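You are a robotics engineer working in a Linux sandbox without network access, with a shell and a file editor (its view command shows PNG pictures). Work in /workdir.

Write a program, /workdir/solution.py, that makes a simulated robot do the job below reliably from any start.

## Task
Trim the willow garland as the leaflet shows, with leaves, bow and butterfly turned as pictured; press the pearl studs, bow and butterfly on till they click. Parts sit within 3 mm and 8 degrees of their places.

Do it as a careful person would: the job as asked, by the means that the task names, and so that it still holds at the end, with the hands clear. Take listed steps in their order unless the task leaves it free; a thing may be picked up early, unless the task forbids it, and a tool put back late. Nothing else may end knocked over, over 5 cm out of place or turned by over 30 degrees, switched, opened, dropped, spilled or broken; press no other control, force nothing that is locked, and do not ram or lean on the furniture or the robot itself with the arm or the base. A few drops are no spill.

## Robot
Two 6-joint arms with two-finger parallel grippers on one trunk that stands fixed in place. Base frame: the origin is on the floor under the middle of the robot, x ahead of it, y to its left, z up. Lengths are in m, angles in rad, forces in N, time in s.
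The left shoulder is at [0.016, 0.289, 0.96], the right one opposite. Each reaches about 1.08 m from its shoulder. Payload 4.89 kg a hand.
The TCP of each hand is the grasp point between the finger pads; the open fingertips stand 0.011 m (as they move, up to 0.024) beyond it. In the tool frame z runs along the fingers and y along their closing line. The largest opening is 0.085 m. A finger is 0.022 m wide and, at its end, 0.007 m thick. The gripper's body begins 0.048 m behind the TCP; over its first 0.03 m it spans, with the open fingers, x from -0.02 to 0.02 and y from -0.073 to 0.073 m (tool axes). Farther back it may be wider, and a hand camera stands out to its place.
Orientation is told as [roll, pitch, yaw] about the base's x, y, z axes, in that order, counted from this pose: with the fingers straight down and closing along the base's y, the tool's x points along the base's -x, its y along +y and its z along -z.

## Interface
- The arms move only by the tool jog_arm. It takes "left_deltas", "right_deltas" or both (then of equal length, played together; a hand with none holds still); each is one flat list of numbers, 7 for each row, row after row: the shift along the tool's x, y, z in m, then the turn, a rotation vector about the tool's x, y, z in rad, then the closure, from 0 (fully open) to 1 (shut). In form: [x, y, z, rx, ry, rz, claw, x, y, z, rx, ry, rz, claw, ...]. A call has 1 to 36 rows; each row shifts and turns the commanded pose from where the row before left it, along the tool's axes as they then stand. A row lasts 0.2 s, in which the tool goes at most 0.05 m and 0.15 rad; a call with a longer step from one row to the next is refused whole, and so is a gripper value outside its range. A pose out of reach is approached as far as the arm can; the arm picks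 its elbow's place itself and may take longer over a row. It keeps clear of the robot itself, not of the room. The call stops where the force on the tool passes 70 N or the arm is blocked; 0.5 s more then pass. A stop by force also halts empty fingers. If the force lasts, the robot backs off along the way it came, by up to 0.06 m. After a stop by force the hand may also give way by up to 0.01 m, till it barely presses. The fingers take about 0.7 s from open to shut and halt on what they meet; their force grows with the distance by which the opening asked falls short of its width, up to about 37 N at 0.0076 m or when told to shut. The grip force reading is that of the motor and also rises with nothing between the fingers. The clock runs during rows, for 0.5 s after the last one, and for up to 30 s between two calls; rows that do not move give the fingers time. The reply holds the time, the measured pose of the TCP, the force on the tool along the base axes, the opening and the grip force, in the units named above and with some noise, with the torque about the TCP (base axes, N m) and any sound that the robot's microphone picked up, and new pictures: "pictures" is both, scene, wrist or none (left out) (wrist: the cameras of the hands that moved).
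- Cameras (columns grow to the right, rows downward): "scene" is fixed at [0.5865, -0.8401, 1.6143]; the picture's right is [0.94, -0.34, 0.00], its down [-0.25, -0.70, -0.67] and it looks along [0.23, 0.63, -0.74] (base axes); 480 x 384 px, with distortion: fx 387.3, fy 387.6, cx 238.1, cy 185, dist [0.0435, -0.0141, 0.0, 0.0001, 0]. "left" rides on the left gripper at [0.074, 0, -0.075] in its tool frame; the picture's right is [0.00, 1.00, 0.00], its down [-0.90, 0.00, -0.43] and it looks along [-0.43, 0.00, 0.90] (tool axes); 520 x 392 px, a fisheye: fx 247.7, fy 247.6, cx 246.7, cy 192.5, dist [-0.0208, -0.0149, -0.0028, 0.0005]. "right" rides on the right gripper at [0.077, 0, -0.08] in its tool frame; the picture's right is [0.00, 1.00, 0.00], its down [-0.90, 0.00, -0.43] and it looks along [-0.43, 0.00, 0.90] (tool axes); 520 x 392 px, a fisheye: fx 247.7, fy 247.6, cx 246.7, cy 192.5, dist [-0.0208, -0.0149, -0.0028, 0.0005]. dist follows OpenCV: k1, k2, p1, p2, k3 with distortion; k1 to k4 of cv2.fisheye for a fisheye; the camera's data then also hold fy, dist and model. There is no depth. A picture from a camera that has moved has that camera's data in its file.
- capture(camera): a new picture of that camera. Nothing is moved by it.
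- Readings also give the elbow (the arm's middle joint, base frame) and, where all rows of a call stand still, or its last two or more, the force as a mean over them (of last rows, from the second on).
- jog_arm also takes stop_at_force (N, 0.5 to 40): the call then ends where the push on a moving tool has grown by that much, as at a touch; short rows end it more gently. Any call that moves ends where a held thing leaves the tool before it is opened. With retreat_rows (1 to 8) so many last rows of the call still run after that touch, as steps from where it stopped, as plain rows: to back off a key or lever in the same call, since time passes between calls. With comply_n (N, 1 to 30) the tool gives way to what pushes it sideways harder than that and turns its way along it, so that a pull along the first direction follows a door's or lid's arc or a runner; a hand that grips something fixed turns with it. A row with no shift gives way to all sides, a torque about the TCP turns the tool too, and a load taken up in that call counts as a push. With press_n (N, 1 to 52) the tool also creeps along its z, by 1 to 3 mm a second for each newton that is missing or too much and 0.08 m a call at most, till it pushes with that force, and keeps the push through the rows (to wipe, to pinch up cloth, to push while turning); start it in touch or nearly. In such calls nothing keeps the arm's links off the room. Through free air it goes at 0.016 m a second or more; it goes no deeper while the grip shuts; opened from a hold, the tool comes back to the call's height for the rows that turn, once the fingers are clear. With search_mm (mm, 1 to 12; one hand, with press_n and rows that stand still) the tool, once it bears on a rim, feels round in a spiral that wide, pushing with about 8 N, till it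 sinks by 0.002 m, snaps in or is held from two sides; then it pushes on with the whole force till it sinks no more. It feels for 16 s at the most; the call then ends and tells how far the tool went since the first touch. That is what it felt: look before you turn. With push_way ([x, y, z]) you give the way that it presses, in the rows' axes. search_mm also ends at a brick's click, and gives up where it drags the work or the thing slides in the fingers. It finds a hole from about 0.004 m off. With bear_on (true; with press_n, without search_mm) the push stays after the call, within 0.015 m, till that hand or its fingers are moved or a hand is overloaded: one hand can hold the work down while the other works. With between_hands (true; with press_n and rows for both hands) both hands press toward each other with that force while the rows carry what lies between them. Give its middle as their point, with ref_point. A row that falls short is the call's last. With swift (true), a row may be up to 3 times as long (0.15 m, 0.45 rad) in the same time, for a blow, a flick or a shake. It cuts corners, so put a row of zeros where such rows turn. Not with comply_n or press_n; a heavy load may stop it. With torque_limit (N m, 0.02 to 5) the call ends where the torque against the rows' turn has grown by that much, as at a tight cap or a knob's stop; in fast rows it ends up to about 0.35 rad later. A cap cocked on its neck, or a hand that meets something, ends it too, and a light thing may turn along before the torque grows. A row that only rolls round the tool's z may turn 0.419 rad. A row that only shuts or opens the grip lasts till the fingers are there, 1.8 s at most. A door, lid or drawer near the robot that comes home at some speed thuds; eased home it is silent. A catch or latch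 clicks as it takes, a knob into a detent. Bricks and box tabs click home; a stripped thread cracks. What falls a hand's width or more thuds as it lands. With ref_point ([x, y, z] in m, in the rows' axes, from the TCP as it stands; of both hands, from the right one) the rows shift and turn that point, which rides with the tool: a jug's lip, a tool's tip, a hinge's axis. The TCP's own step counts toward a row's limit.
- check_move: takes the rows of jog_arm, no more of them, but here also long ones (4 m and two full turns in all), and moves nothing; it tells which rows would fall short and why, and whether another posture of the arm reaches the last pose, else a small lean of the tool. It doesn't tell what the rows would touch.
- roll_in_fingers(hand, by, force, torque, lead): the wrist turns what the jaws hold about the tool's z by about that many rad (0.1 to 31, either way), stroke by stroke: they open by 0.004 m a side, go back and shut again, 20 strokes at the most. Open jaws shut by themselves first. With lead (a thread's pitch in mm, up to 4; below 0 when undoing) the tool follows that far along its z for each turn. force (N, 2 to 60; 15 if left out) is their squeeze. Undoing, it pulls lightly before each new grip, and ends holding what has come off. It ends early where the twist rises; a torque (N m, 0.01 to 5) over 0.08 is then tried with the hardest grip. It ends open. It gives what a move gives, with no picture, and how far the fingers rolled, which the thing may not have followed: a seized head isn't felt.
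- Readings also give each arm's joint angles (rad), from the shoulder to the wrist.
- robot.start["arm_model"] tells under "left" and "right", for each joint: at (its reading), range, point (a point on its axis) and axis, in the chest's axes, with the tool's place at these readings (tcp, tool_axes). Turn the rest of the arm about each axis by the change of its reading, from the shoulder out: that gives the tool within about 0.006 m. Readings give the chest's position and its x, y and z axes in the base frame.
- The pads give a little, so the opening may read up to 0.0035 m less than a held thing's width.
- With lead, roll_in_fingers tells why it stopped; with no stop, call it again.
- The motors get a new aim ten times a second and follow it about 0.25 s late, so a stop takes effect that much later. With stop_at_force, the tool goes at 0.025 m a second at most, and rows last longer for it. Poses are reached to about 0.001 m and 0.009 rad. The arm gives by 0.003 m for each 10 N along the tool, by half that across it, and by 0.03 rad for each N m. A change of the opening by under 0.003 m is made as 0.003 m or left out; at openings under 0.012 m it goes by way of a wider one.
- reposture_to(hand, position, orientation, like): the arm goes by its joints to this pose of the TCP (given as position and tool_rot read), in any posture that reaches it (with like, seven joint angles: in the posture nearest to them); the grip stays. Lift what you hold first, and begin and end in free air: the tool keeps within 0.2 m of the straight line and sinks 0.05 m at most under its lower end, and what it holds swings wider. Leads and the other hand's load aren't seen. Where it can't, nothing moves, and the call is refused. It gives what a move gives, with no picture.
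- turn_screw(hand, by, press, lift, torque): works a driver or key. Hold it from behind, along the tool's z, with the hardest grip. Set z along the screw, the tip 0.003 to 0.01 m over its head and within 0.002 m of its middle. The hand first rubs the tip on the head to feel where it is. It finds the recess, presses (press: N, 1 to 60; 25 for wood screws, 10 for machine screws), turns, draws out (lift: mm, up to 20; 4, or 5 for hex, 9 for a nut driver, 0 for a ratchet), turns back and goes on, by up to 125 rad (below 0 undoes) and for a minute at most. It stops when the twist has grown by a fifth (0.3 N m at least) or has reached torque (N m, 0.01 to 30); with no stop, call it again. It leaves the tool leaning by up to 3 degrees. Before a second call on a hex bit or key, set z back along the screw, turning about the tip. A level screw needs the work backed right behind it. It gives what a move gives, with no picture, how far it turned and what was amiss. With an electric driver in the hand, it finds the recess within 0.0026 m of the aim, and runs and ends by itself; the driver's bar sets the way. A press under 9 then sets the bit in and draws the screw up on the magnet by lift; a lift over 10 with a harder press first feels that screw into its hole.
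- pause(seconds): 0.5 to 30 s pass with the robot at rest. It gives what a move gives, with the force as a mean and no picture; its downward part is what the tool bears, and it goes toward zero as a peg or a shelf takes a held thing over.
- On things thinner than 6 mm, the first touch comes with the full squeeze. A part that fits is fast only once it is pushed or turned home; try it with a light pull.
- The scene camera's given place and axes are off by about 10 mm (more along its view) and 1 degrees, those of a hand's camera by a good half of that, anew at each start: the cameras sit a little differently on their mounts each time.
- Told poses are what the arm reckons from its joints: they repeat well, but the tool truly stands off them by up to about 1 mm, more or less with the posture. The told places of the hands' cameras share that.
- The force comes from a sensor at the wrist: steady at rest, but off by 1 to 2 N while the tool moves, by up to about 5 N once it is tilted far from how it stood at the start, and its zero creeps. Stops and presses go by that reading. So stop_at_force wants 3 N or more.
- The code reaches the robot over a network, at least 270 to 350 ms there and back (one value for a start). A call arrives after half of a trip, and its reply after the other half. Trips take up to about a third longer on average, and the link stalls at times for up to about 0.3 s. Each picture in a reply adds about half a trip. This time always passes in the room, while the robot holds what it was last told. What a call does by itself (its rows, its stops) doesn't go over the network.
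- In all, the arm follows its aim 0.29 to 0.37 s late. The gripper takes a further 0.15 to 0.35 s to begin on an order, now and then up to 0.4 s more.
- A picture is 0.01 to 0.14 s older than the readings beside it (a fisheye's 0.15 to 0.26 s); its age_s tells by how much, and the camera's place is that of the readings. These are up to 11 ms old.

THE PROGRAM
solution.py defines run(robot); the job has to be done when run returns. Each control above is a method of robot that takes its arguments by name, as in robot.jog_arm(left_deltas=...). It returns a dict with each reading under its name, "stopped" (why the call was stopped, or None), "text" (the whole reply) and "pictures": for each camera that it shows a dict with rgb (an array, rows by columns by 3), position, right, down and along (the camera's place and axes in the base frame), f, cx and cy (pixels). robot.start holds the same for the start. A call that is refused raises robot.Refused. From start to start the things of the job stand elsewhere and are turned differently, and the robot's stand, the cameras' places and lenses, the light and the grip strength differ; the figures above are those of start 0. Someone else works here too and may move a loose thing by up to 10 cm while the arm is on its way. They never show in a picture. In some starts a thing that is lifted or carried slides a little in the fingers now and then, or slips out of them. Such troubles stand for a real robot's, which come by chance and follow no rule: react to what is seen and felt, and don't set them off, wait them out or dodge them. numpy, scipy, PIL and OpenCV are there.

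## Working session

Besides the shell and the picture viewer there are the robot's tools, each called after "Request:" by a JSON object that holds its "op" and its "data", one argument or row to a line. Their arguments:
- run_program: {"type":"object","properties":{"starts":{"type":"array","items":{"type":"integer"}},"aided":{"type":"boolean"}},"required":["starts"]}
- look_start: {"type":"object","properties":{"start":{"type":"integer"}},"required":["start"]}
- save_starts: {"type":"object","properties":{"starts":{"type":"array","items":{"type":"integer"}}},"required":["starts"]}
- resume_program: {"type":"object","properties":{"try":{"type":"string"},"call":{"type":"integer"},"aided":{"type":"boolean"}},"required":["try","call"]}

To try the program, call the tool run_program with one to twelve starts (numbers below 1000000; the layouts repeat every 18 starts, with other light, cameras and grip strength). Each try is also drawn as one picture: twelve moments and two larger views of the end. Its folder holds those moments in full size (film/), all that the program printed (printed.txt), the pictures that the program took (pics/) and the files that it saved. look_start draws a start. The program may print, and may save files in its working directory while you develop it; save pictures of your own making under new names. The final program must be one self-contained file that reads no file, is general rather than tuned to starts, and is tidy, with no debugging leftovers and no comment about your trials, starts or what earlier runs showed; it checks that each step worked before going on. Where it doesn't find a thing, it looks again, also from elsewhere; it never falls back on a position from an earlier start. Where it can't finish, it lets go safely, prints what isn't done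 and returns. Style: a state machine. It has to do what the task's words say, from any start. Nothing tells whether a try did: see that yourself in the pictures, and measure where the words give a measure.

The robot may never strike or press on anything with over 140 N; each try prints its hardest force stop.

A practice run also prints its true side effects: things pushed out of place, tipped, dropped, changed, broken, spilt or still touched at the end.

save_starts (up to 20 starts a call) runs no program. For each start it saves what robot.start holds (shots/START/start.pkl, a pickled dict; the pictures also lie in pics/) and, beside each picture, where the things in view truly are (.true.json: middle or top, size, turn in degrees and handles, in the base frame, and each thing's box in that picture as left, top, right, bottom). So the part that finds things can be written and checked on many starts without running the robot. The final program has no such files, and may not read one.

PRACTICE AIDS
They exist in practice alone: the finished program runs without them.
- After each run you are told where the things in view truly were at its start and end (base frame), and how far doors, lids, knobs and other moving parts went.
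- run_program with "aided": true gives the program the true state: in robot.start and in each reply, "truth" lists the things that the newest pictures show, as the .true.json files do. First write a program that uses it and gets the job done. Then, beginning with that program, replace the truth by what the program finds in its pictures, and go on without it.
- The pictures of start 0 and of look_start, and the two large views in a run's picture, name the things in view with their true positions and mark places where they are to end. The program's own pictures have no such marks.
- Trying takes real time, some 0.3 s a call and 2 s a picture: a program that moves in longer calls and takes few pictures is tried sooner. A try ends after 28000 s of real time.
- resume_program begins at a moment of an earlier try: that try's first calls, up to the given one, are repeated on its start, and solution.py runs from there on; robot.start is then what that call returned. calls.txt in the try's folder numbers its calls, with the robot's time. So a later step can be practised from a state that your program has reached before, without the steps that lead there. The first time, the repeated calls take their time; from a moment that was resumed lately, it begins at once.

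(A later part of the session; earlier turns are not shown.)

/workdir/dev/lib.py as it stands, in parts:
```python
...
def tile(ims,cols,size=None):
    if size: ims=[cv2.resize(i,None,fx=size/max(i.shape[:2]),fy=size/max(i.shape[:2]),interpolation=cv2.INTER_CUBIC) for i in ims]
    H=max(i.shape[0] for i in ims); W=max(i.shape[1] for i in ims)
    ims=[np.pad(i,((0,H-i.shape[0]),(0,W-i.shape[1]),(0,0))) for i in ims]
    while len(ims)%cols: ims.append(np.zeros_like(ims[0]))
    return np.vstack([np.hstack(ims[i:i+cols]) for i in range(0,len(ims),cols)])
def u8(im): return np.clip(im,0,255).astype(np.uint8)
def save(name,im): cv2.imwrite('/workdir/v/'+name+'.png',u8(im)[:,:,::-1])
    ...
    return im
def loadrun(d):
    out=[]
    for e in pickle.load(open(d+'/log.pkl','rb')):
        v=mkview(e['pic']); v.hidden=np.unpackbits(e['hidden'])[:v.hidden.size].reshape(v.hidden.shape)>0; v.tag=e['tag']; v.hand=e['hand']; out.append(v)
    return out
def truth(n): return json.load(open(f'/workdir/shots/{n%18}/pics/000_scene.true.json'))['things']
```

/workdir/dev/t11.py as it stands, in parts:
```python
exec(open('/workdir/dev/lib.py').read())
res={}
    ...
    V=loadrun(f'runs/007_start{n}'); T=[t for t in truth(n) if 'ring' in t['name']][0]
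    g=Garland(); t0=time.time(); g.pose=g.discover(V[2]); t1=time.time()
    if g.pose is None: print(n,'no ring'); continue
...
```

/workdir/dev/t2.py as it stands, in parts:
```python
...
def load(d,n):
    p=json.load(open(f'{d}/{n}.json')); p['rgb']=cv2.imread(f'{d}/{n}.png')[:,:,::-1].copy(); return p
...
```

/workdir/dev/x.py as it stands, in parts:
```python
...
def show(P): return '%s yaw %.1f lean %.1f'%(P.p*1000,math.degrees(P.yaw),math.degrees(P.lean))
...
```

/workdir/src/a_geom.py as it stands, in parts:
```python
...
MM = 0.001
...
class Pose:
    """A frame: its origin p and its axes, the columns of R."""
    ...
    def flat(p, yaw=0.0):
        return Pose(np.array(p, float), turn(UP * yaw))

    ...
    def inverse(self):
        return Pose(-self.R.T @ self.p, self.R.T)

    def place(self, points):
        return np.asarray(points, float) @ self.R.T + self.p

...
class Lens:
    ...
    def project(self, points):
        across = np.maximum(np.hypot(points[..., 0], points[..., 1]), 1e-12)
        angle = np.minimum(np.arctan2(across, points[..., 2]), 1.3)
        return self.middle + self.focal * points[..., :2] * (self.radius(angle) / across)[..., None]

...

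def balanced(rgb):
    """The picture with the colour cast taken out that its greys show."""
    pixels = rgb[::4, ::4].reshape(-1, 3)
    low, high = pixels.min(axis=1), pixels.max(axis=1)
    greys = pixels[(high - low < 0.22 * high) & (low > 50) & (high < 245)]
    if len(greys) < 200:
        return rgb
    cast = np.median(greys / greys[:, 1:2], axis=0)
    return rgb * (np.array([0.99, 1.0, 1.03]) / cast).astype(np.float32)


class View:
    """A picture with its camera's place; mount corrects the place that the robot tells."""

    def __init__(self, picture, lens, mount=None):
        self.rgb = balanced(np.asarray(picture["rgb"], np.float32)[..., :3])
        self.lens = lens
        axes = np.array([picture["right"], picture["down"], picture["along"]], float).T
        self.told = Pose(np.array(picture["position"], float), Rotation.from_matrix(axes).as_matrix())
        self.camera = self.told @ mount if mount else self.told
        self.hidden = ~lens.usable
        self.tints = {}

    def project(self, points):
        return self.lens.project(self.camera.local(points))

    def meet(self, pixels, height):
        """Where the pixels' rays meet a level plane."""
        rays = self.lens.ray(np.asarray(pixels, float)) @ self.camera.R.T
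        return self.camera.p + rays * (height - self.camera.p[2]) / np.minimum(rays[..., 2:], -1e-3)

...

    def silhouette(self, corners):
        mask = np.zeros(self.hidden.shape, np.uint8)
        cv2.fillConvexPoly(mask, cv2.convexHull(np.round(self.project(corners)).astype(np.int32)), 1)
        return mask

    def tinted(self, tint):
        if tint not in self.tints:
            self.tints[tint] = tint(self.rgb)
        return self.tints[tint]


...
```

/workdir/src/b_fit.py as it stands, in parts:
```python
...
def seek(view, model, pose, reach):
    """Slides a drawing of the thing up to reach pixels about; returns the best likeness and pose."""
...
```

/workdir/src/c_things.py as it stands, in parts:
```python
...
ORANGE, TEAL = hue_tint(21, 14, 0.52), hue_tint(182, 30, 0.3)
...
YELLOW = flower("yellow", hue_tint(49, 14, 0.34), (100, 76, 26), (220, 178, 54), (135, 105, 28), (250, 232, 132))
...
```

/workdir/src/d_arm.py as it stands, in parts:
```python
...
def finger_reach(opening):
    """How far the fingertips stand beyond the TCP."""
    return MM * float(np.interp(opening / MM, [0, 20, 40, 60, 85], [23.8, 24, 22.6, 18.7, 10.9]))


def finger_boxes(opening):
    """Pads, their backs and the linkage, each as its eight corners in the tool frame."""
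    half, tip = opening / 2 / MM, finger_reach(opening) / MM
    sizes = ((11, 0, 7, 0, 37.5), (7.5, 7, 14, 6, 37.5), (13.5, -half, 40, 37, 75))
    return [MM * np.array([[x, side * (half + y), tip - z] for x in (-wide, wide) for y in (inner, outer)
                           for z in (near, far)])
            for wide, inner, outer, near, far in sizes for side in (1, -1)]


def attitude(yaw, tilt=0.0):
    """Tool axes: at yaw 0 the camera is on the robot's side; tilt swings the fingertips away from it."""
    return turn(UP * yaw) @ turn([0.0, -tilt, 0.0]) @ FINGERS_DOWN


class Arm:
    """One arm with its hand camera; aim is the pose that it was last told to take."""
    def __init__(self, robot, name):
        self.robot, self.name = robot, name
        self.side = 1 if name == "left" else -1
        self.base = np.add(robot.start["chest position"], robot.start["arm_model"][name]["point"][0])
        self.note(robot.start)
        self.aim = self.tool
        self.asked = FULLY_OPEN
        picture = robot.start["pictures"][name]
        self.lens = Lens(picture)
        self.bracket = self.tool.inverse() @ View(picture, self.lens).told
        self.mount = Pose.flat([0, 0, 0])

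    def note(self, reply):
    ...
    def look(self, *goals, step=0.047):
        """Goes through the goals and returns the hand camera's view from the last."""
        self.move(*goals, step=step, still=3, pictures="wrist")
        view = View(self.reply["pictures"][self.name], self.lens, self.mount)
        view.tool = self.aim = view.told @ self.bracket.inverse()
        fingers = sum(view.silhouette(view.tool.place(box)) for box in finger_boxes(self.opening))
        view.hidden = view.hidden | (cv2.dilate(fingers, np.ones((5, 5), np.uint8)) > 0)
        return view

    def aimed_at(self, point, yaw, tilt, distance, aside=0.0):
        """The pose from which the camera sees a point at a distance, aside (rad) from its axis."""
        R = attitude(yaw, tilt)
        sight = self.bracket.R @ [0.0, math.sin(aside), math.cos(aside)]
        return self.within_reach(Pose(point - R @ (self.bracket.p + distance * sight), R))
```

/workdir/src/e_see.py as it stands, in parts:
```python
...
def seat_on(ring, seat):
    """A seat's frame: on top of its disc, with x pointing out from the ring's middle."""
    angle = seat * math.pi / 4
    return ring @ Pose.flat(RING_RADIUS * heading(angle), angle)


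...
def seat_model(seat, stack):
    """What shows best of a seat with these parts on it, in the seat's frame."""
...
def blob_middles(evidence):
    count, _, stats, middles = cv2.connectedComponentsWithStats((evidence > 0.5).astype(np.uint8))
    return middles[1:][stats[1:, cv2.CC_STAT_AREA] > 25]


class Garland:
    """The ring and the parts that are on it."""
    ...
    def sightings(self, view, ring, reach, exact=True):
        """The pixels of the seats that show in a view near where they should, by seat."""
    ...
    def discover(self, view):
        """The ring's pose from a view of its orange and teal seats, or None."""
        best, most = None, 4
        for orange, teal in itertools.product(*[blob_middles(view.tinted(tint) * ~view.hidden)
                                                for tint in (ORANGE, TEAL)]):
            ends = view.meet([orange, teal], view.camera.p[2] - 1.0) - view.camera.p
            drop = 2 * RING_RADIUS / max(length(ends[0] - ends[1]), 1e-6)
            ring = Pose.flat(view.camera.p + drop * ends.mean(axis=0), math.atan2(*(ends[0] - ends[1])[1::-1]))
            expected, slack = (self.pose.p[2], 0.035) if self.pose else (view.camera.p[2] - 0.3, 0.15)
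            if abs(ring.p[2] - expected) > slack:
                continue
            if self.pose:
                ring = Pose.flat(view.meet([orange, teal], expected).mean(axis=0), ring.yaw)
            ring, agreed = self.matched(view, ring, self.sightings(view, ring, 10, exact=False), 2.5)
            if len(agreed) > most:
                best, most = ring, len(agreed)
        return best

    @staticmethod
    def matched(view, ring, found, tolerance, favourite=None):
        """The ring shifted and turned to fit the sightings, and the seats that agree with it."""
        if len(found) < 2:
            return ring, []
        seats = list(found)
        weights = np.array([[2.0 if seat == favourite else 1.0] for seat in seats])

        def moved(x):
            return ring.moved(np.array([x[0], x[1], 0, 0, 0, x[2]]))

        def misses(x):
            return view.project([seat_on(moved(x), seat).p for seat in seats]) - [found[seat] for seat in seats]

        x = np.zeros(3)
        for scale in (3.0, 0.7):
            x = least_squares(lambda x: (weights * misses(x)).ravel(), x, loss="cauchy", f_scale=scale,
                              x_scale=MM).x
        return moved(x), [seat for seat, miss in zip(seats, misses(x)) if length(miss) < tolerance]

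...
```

View /workdir/v/a.png

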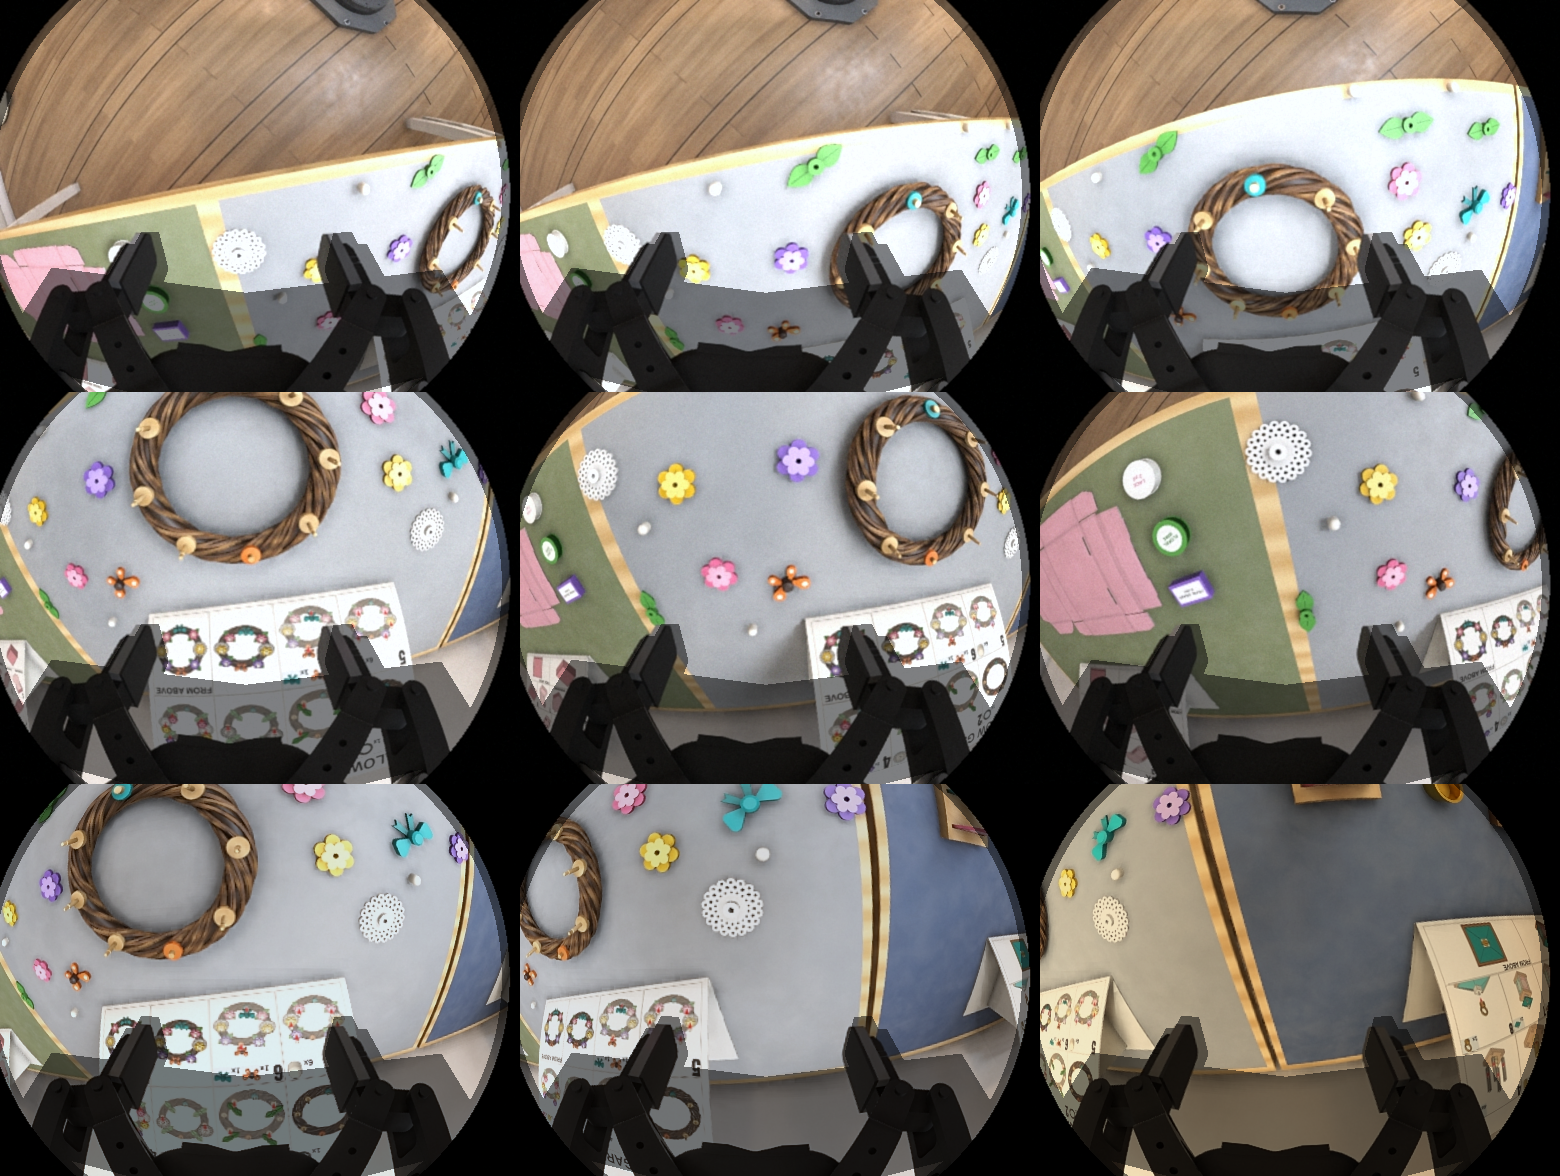

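```bash
cd /workdir; python - <<'E'
s=open('src/a_geom.py').read()
a=s.index('def balanced'); b=s.index('class View:')
s=s[:a]+'''def white_balance(rgb):
    """The gains that take out the colour cast which a picture's greys show."""
    pixels = np.asarray(rgb, np.float32)[::4, ::4, :3].reshape(-1, 3)
    low, high = pixels.min(axis=1), pixels.max(axis=1)
    greys = pixels[(high - low < 0.22 * high) & (low > 50) & (high < 245)]
    cast = np.median(greys / greys[:, 1:2], axis=0) if len(greys) > 200 else np.ones(3)
    return (np.array([0.99, 1.0, 1.03]) / cast).astype(np.float32)


'''+s[b:]
s=s.replace('''mount=None):
        self.rgb = balanced(np.asarray(picture["rgb"], np.float32)[..., :3])''','''mount=None, gains=1.0):
        self.rgb = np.asarray(picture["rgb"], np.float32)[..., :3] * gains''')
s=s.replace('''    def silhouette(self, corners):
        mask = np.zeros(self.hidden.shape, np.uint8)
        cv2.fillConvexPoly(mask, cv2.convexHull(np.round(self.project(corners)).astype(np.int32)), 1)
        return mask
''','''    def hide(self, bodies, margin):
        """Marks the pixels that some convex bodies cover, each given by its corners."""
        mask = np.zeros(self.hidden.shape, np.uint8)
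        for corners in bodies:
            cv2.fillConvexPoly(mask, cv2.convexHull(np.round(self.project(corners)).astype(np.int32)), 1)
        self.hidden = self.hidden | (cv2.dilate(mask, np.ones((2 * margin + 1,) * 2, np.uint8)) > 0)
''')
open('src/a_geom.py','w').write(s)
s=open('src/d_arm.py').read()
a=s.index('def finger_boxes'); b=s.index('def attitude')
s=s[:a]+'''def hand_blocks(opening):
    """The pads, their backs, the linkages and the body, each as eight corners in the tool frame."""
    gap, tip = opening / 2 / MM, finger_reach(opening) / MM
    wide = 45 + gap / 1.5
    ends = (((11, gap, gap + 7, tip), (11, gap, gap + 7, tip - 37.5)),
            ((7.5, gap + 7, gap + 14, tip - 6), (7.5, gap + 7, gap + 14, tip - 37.5)),
            ((13.5, gap, min(gap + 40, wide), tip - 37), (20, 5, wide, -48)),
            ((20, 0, wide, -48), (35, 0, wide, -78)))
    return [MM * np.array([[x, side * y, z] for half, inner, outer, z in block
                           for x in (-half, half) for y in (inner, outer)])
            for block in ends for side in (1, -1)]


'''+s[b:]
a=s.index('        view = View(self.reply'); b=s.index('    def aimed_at')
s=s[:a]+'''        picture = self.reply["pictures"][self.name]
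        if self.gains is None:
            self.gains = white_balance(picture["rgb"])
        view = View(picture, self.lens, self.mount, self.gains)
        view.tool = self.aim = view.told @ self.bracket.inverse()
        view.hide([view.tool.place(block) for block in hand_blocks(self.opening)], 2)
        return view

'''+s[b:]
s=s.replace('''        self.mount = Pose.flat([0, 0, 0])
''','''        self.mount, self.gains = Pose.flat([0, 0, 0]), None
''')
open('src/d_arm.py','w').write(s)
s=open('dev/lib.py').read()
a=s.index('def loadrun'); b=s.index('def truth')
s=s[:a]+'''def loadrun(d,cal=None):
    out=[]; L=pickle.load(open(d+'/log.pkl','rb')); n=int(d.split('start')[1])
    class R: start=pickle.load(open(f'/workdir/shots/{n}/start.pkl','rb'))
    A={h:Arm(R,h) for h in ('left','right')}
    G={h:white_balance([e for e in L if e['hand']==h and e['tag']=='ring'][0]['pic']['rgb']) for h in A}
    for e in L:
        h=e['hand']; v=View(e['pic'],A[h].lens,Pose(*cal[n,h][:2]) if cal else None,G[h]); v.tool=v.told@A[h].bracket.inverse()
        v.hide([v.tool.place(b) for b in hand_blocks(0.085)],2 if cal else 0); v.tag=e['tag']; v.hand=h; out.append(v)
    return out
'''+s[b:]
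open('dev/lib.py','w').write(s)
E
sed -i 's/g.discover(V\[2\])/g.discover(V[11])/' dev/t11.py
export OMP_NUM_THREADS=1 OPENBLAS_NUM_THREADS=1; python dev/t11.py 1 2 3 4 5 6 > /tmp/a.txt & python dev/t11.py 7 8 9 12 13 15 > /tmp/b.txt; wait; cat /tmp/a.txt /tmp/b.txt
```

```text
1 no ring
2 no ring
3 no ring
4 no ring
5 no ring
6 no ring
7 no ring
8 no ring
9 no ring
12 no ring
13 no ring
15 no ring
```

```bash
cd /workdir; cat > dev/t13.py <<'E'
exec(open('/workdir/dev/lib.py').read())
V=loadrun('runs/007_start2'); v=V[11]; g=Garland()
O,T=[blob_middles(v.tinted(t)*~v.hidden) for t in (ORANGE,TEAL)]; print(O,T)
ring=Pose.flat([0.83,-0.059,0.774],0.19)
for k in range(8):
    P=seat_on(ring,k); print(k,v.project(P.p),seek(v,seat_model(k,()),P,20)[0])
print(g.sightings(v,ring,20,False))
save('b',tile([u8(v.rgb),u8(255*np.dstack([v.tinted(ORANGE),v.tinted(TEAL),v.tinted(YELLOW.model.tint)]))],2))
E
python dev/t13.py
```

```text
[[309.077  44.385]
 [248.996 160.415]
 [123.285 186.335]] [[452.123  68.008]
 [311.229 225.943]
 [179.226 237.355]
 [245.674 239.581]
 [291.554 288.231]]
0 [256.116 166.08 ] 0.5103504061698914
1 [315.175 133.729] 0.6073066592216492
2 [336.692  68.345] 0.6335335969924927
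3 [298.11    3.531] 0.85936439037323
4 [216.721 -12.047] 1.0
5 [152.734  34.613] 0.6379634737968445
6 [146.363 104.512] 0.6698318123817444
7 [190.019 155.074] 0.5282127857208252
{0: array([250.116, 163.08 ]), 1: array([308.175, 130.729]), 2: array([328.692,  66.345]), 5: array([148.734,  35.613]), 6: array([143.363, 103.512]), 7: array([186.019, 152.074])}
```

```bash
cd /workdir; sed -i 's/g.pose=g.discover(V\[11\]); t1=time.time()/D=[g.discover(v) for v in V]; print("".join(".x"[d is not None] for d in D),max(length(d.p[:2]-T["centre"][:2]) for d in D if d)); g.pose=next(d for d in D if d); t1=time.time()/' dev/t11.py
export OMP_NUM_THREADS=1 OPENBLAS_NUM_THREADS=1; python dev/t11.py 1 2 3 4 5 6 > /tmp/a.txt & python dev/t11.py 7 8 9 12 13 15 > /tmp/b.txt; wait; cat /tmp/a.txt /tmp/b.txt
```

```text
..x......................... 0.005959557293061904
1 first [ 5.959 -0.106 -7.299] 3.4s
   right mount [ 0.3 -4.  -0.1] [-4.3  2.9 -6.6] ring [0.73 0.29 0.16] yaw -0.30 n 43 miss [0.21 0.31 0.39] 1.8s [-0.13  0.16  0.14]
   left mount [6.5 3.7 1.2] [4.6 0.8 0.6] ring [ 0.86  0.52 -0.06] yaw -0.41 n 43 miss [0.17 0.26 0.47] 2.4s [-0.01 -0.15  0.19]
............x............... 0.00328137174147413
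2 first [  0.26   -3.271 -13.325] 4.7s
   right mount [ 5.1  1.8 -4.7] [-6.3  6.2  5.6] ring [0.02 0.22 0.58] yaw -0.15 n 45 miss [0.24 0.29 0.5 ] 1.6s [-0.19  0.32 -0.01]
   left mount [ 3.5 -0.9 -0.2] [-2.   4.6 -3.5] ring [-0.22  0.25  0.34] yaw -0.11 n 39 miss [0.12 0.19 0.26] 2.6s [-0.04 -0.12  0.14]
................x........... 0.001989824111319242
7 first [-1.427 -1.387 -1.144] 2.5s
   right mount [ 1.3 -4.3 -2.2] [ 3.5  6.7 -0.6] ring [ 1.22  0.58 -0.01] yaw -0.08 n 44 miss [0.19 0.27 0.41] 1.7s [ 0.   -0.3   0.07]
   left mount [0.2 2.9 5.4] [ 4.5  2.5 -6.5] ring [1.17 0.25 0.18] yaw -0.07 n 41 miss [0.23 0.41 0.67] 2.2s [-0.21  0.39 -0.2 ]Traceback (most recent call last):
  File "/workdir/dev/t11.py", line 5, in <module>
    g=Garland(); t0=time.time(); D=[g.discover(v) for v in V]; print("".join(".x"[d is not None] for d in D),max(length(d.p[:2]-T["centre"][:2]) for d in D if d)); g.pose=next(d for d in D if d); t1=time.time()
                                                                                                             ~~~^^^^^^^^^^^^^^^^^^^^^^^^^^^^^^^^^^^^^^^^^^^^^^^^^
ValueError: max() iterable argument is empty
Traceback (most recent call last):
  File "/workdir/dev/t11.py", line 5, in <module>
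    g=Garland(); t0=time.time(); D=[g.discover(v) for v in V]; print("".join(".x"[d is not None] for d in D),max(length(d.p[:2]-T["centre"][:2]) for d in D if d)); g.pose=next(d for d in D if d); t1=time.time()
                                                                                                             ~~~^^^^^^^^^^^^^^^^^^^^^^^^^^^^^^^^^^^^^^^^^^^^^^^^^
ValueError: max() iterable argument is empty
```

```bash
cd /workdir; cat > dev/t13.py <<'E'
exec(open('/workdir/dev/lib.py').read())
ims=[]
for n in (3,8,12):
    V=loadrun(f'runs/007_start{n}'); g=Garland(); T=[t for t in truth(n) if 'ring' in t['name']][0]
    for i in (2,7):
        v=V[i]
        ring=Pose.flat([*T['centre'][:2],0.774],math.radians(T['yaw']+90))
        O,T_=[blob_middles(v.tinted(t)*~v.hidden) for t in (ORANGE,TEAL)]; print(len(O),len(T_),{k:tuple(p.round()) for k,p in g.sightings(v,ring,20,False).items() if k in (0,4)},O.round().tolist()[:5],T_.round().tolist()[:5])
        ims+=[u8(v.rgb*(1-0.5*v.hidden[...,None])),u8(255*np.dstack([v.tinted(ORANGE),v.tinted(TEAL),v.tinted(YELLOW.model.tint)]))]
save('b',tile(ims,4,400))
E
python dev/t13.py | sed 's/np.float64//g'
```

```text
2 2 {0: ((276.0), (302.0)), 4: ((239.0), (165.0))} [[105.0, 267.0], [275.0, 299.0]] [[239.0, 165.0], [404.0, 257.0]]
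6 2 {0: ((244.0), (302.0)), 4: ((259.0), (87.0))} [[47.0, 191.0], [341.0, 207.0], [57.0, 210.0], [319.0, 258.0], [243.0, 300.0]] [[259.0, 89.0], [411.0, 275.0]]
2 2 {0: ((278.0), (306.0)), 4: ((259.0), (163.0))} [[76.0, 271.0], [279.0, 301.0]] [[259.0, 162.0], [485.0, 212.0]]
9 2 {0: ((232.0), (315.0)), 4: ((275.0), (99.0))} [[13.0, 190.0], [13.0, 210.0], [311.0, 282.0], [327.0, 290.0], [180.0, 288.0]] [[274.0, 100.0], [484.0, 272.0]]
3 2 {0: ((230.0), (301.0)), 4: ((183.0), (162.0))} [[51.0, 245.0], [265.0, 288.0], [231.0, 298.0]] [[184.0, 161.0], [380.0, 254.0]]
15 2 {0: ((241.0), (300.0)), 4: ((245.0), (80.0))} [[306.0, 106.0], [301.0, 120.0], [331.0, 119.0], [22.0, 169.0], [334.0, 168.0]] [[244.0, 81.0], [418.0, 269.0]]
```

View /workdir/v/b.png

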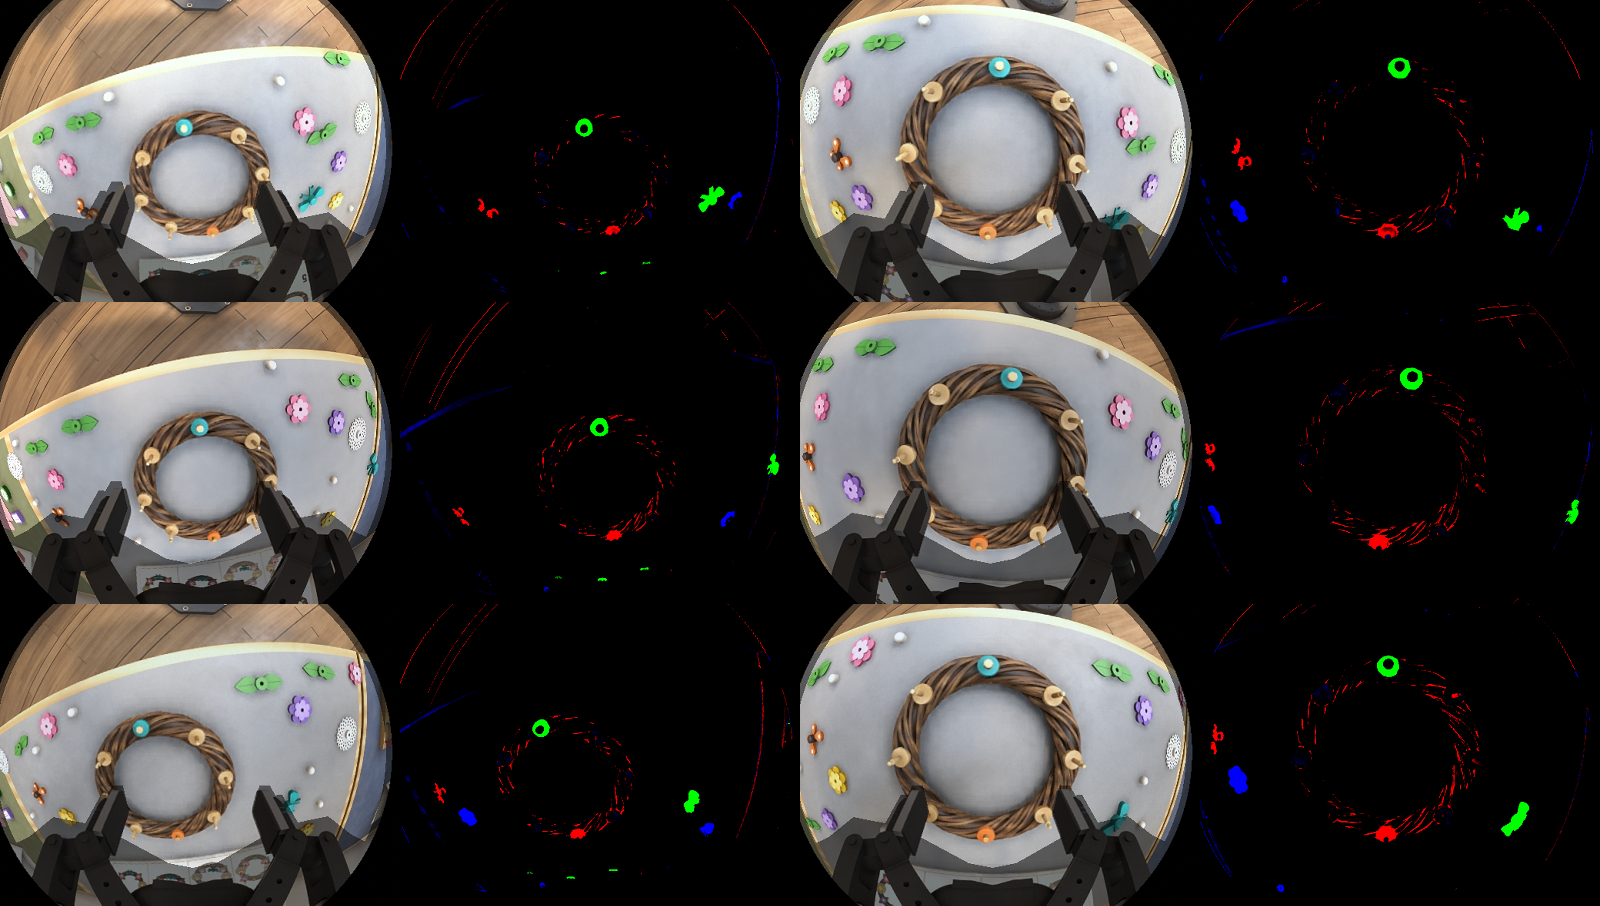

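```bash
cd /workdir; python - <<'E'
s=open('src/e_see.py').read()
s=s.replace('''    count, _, stats, middles = cv2.connectedComponentsWithStats((evidence > 0.5).astype(np.uint8))
''','''    mask = cv2.morphologyEx((evidence > 0.5).astype(np.uint8), cv2.MORPH_OPEN, np.ones((3, 3), np.uint8))
    _, _, stats, middles = cv2.connectedComponentsWithStats(mask)
''')
s=s.replace('''(view.camera.p[2] - 0.3, 0.15)''','''(view.camera.p[2] - 0.3, 0.17)''')
s=s.replace('''            if self.pose:
                ring = Pose.flat(view.meet([orange, teal], expected).mean(axis=0), ring.yaw)
            ring, agreed = self.matched(view, ring, self.sightings(view, ring, 10, exact=False), 2.5)
''','''            found = self.sightings(view, ring, 12, exact=False)
            ring, agreed = self.matched(view, ring, found, 2.5, axes=(0, 1, 2, 5))
''')
s=s.replace('tolerance, favourite=None):\n        """The ring shifted','tolerance, favourite=None, axes=(0, 1, 5)):\n        """The ring shifted')
s=s.replace('''            return ring.moved(np.array([x[0], x[1], 0, 0, 0, x[2]]))
''','''            return ring.moved(x @ np.eye(6)[list(axes)])
''')
s=s.replace('x = np.zeros(3)\n','x = np.zeros(len(axes))\n')
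open('src/e_see.py','w').write(s)
E
export OMP_NUM_THREADS=1 OPENBLAS_NUM_THREADS=1; python dev/t11.py 1 2 3 4 5 6 > /tmp/a.txt & python dev/t11.py 7 8 9 12 13 15 > /tmp/b.txt; wait; cat /tmp/a.txt /tmp/b.txt
```

```text
..x.xxxxxxx.....x..xxxxxx... 0.007954991938967971
1 first [ 3.652 -1.018 -0.256] 1.3s
   right mount [ 0.2 -4.  -0.1] [-4.3  3.4 -6.8] ring [0.72 0.29 0.16] yaw -0.27 n 44 miss [0.2  0.32 0.37] 1.5s [-0.13  0.14  0.14]
   left mount [6.5 3.6 1.2] [4.5 0.7 0.6] ring [ 0.86  0.52 -0.07] yaw -0.41 n 43 miss [0.17 0.25 0.48] 1.5s [-0.   -0.15  0.2 ]
....xxxxxxx.x......xx.xxxx.. 0.007808791946867422
2 first [ 6.398  1.49  -4.609] 2.3s
   right mount [ 5.2  1.8 -4.7] [-6.2  6.1  5.6] ring [0.02 0.21 0.58] yaw -0.15 n 45 miss [0.23 0.29 0.49] 1.6s [-0.18  0.32  0.01]
   left mount [ 3.5 -0.9 -0.2] [-1.8  4.5 -3.5] ring [-0.22  0.24  0.37] yaw -0.11 n 39 miss [0.13 0.2  0.28] 1.5s [-0.03 -0.12  0.15]
..x.xxxxxxx........xx.xx.... 0.0071215243644542955
3 first [-0.166  4.16  -7.651] 1.7s
   right mount [-3.  -1.9 -5.8] [-9.  -8.  -0.8] ring [-0.84 -1.09 -0.42] yaw 0.22 n 46 miss [0.19 0.35 0.98] 1.7s [-0.29  0.11 -0.06]
   left mount [-1.5  1.6 -0.4] [-0.1  2.2  0.5] ring [-0.63 -0.7   0.32] yaw -0.11 n 39 miss [0.24 0.34 0.54] 1.5s [-0.06  0.04  0.05]
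..x.xxxxxxx.......xxx.xxx... 0.011806778322572941
4 first [11.341  2.21  -1.98 ] 1.6s
   right mount [ -1.7 -10.9  -4.4] [-1.9 -0.9  6.5] ring [ 0.12 -0.01 -0.63] yaw -0.11 n 43 miss [0.21 0.32 0.45] 1.4s [-0.21  0.03  0.01]
  failed left
..x.xxxxxxx........xx.xxx... 0.005186648149627253
5 first [-4.813 -1.933 -4.023] 1.7s
   right mount [ 3.4  2.7 -1.1] [-8.4 -6.7 -2.2] ring [-0.3  -0.22  0.47] yaw 0.61 n 49 miss [0.16 0.28 0.44] 1.7s [ 0.09 -0.02  0.02]
  failed left
....xxxxxxx.....x..xxxxxx... 0.010520632742834364
6 first [4.148 1.455 0.881] 1.7s
   right mount [ 2.1 -1.  -2. ] [-0.6  4.6 -4. ] ring [ 1.2  -0.12  0.96] yaw 0.37 n 48 miss [0.2  0.29 0.5 ] 1.6s [0.09 0.05 0.01]
   left mount [  1.6  -0.4 -14.2] [ -1.9 -10.5  -0.8] ring [1.47 0.22 0.47] yaw 0.47 n 46 miss [0.18 0.27 0.42] 1.5s [ 0.03 -0.09  0.22]
..x.xxxxxxx.....x..xxxxxx... 0.0076036027322212
7 first [ 7.078 -2.582 -1.498] 1.4s
   right mount [ 1.2 -4.3 -2.2] [ 3.6  6.8 -0.5] ring [ 1.22  0.57 -0.02] yaw -0.08 n 44 miss [0.19 0.27 0.41] 1.5s [-0.   -0.3   0.07]
   left mount [0.3 2.9 5.4] [ 4.6  2.3 -6.5] ring [1.17 0.24 0.19] yaw -0.08 n 41 miss [0.22 0.39 0.68] 1.5s [-0.21  0.38 -0.2 ]
..x.xxxxxxx.....x..xxxxxx... 0.006255173743152456
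8 first [1.431 3.361 2.687] 1.3s
   right mount [-3.7 -1.   2.5] [-1.4  4.3  4.1] ring [2.   0.83 0.44] yaw -0.38 n 46 miss [0.2  0.32 0.57] 1.6s [-0.22 -0.16  0.06]
   left mount [-1.  -3.6 -6.2] [-5.2  4.   0.9] ring [1.08 0.7  0.67] yaw -0.16 n 40 miss [0.14 0.26 0.44] 1.4s [-0.17  0.16  0.09]
..x.xxxxxxx.....x..xx.xxx... 0.007318943786373182
9 first [-0.934  3.467  3.127] 1.4s
   right mount [-4.4 -0.5  4.5] [1.  3.  1.1] ring [-0.18 -0.07 -0.32] yaw -0.56 n 47 miss [0.17 0.29 0.5 ] 1.6s [ 0.25  0.   -0.  ]
   left mount [ 0.5  2.1 10. ] [11.  -1.1 -8.5] ring [-0.17  0.22  0.18] yaw -0.44 n 40 miss [0.25 0.36 0.48] 1.6s [-0.34  0.06  0.13]
..x.xxxxxxx.....xxxxx.xx.... 0.00577671568922357
12 first [-0.604 -3.809 -4.355] 1.7s
   right mount [-1.5 -2.7 -2.4] [-8.9 13.8  5.2] ring [-1.36 -0.99 -0.34] yaw -0.15 n 43 miss [0.19 0.32 0.5 ] 1.7s [-0.1   0.37 -0.2 ]
   left mount [ -3.    7.  -13.4] [4.9 9.2 5.2] ring [-1.13 -1.19  0.04] yaw -0.12 n 44 miss [0.2  0.25 0.45] 1.7s [-0.11 -0.19  0.32]
..x.xxxxxxx.....x.xxxxxx.... 0.010627022848583564
13 first [3.034 5.191 3.023] 1.2s
   right mount [-4.8 -1.8  2.2] [ 9.1 -1.7 -0.1] ring [0.11 0.56 0.02] yaw -0.04 n 45 miss [0.19 0.29 0.41] 1.6s [-0.19  0.08  0.01]
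   left mount [3.4 8.6 1.6] [-0.5  4.6 -7.6] ring [0.67 0.59 0.59] yaw -0.10 n 46 miss [0.21 0.34 0.53] 1.6s [ 0.06  0.26 -0.13]
....xxxxxxx.x......xx.xxx... 0.007685498096278948
15 first [ 3.651  2.174 -5.648] 1.3s
   right mount [ 3.1  3.9 -5.9] [1.4 4.  3.9] ring [-0.37  0.67  0.6 ] yaw -0.15 n 46 miss [0.24 0.36 0.69] 1.6s [-0.22  0.28 -0.19]
  failed left
```

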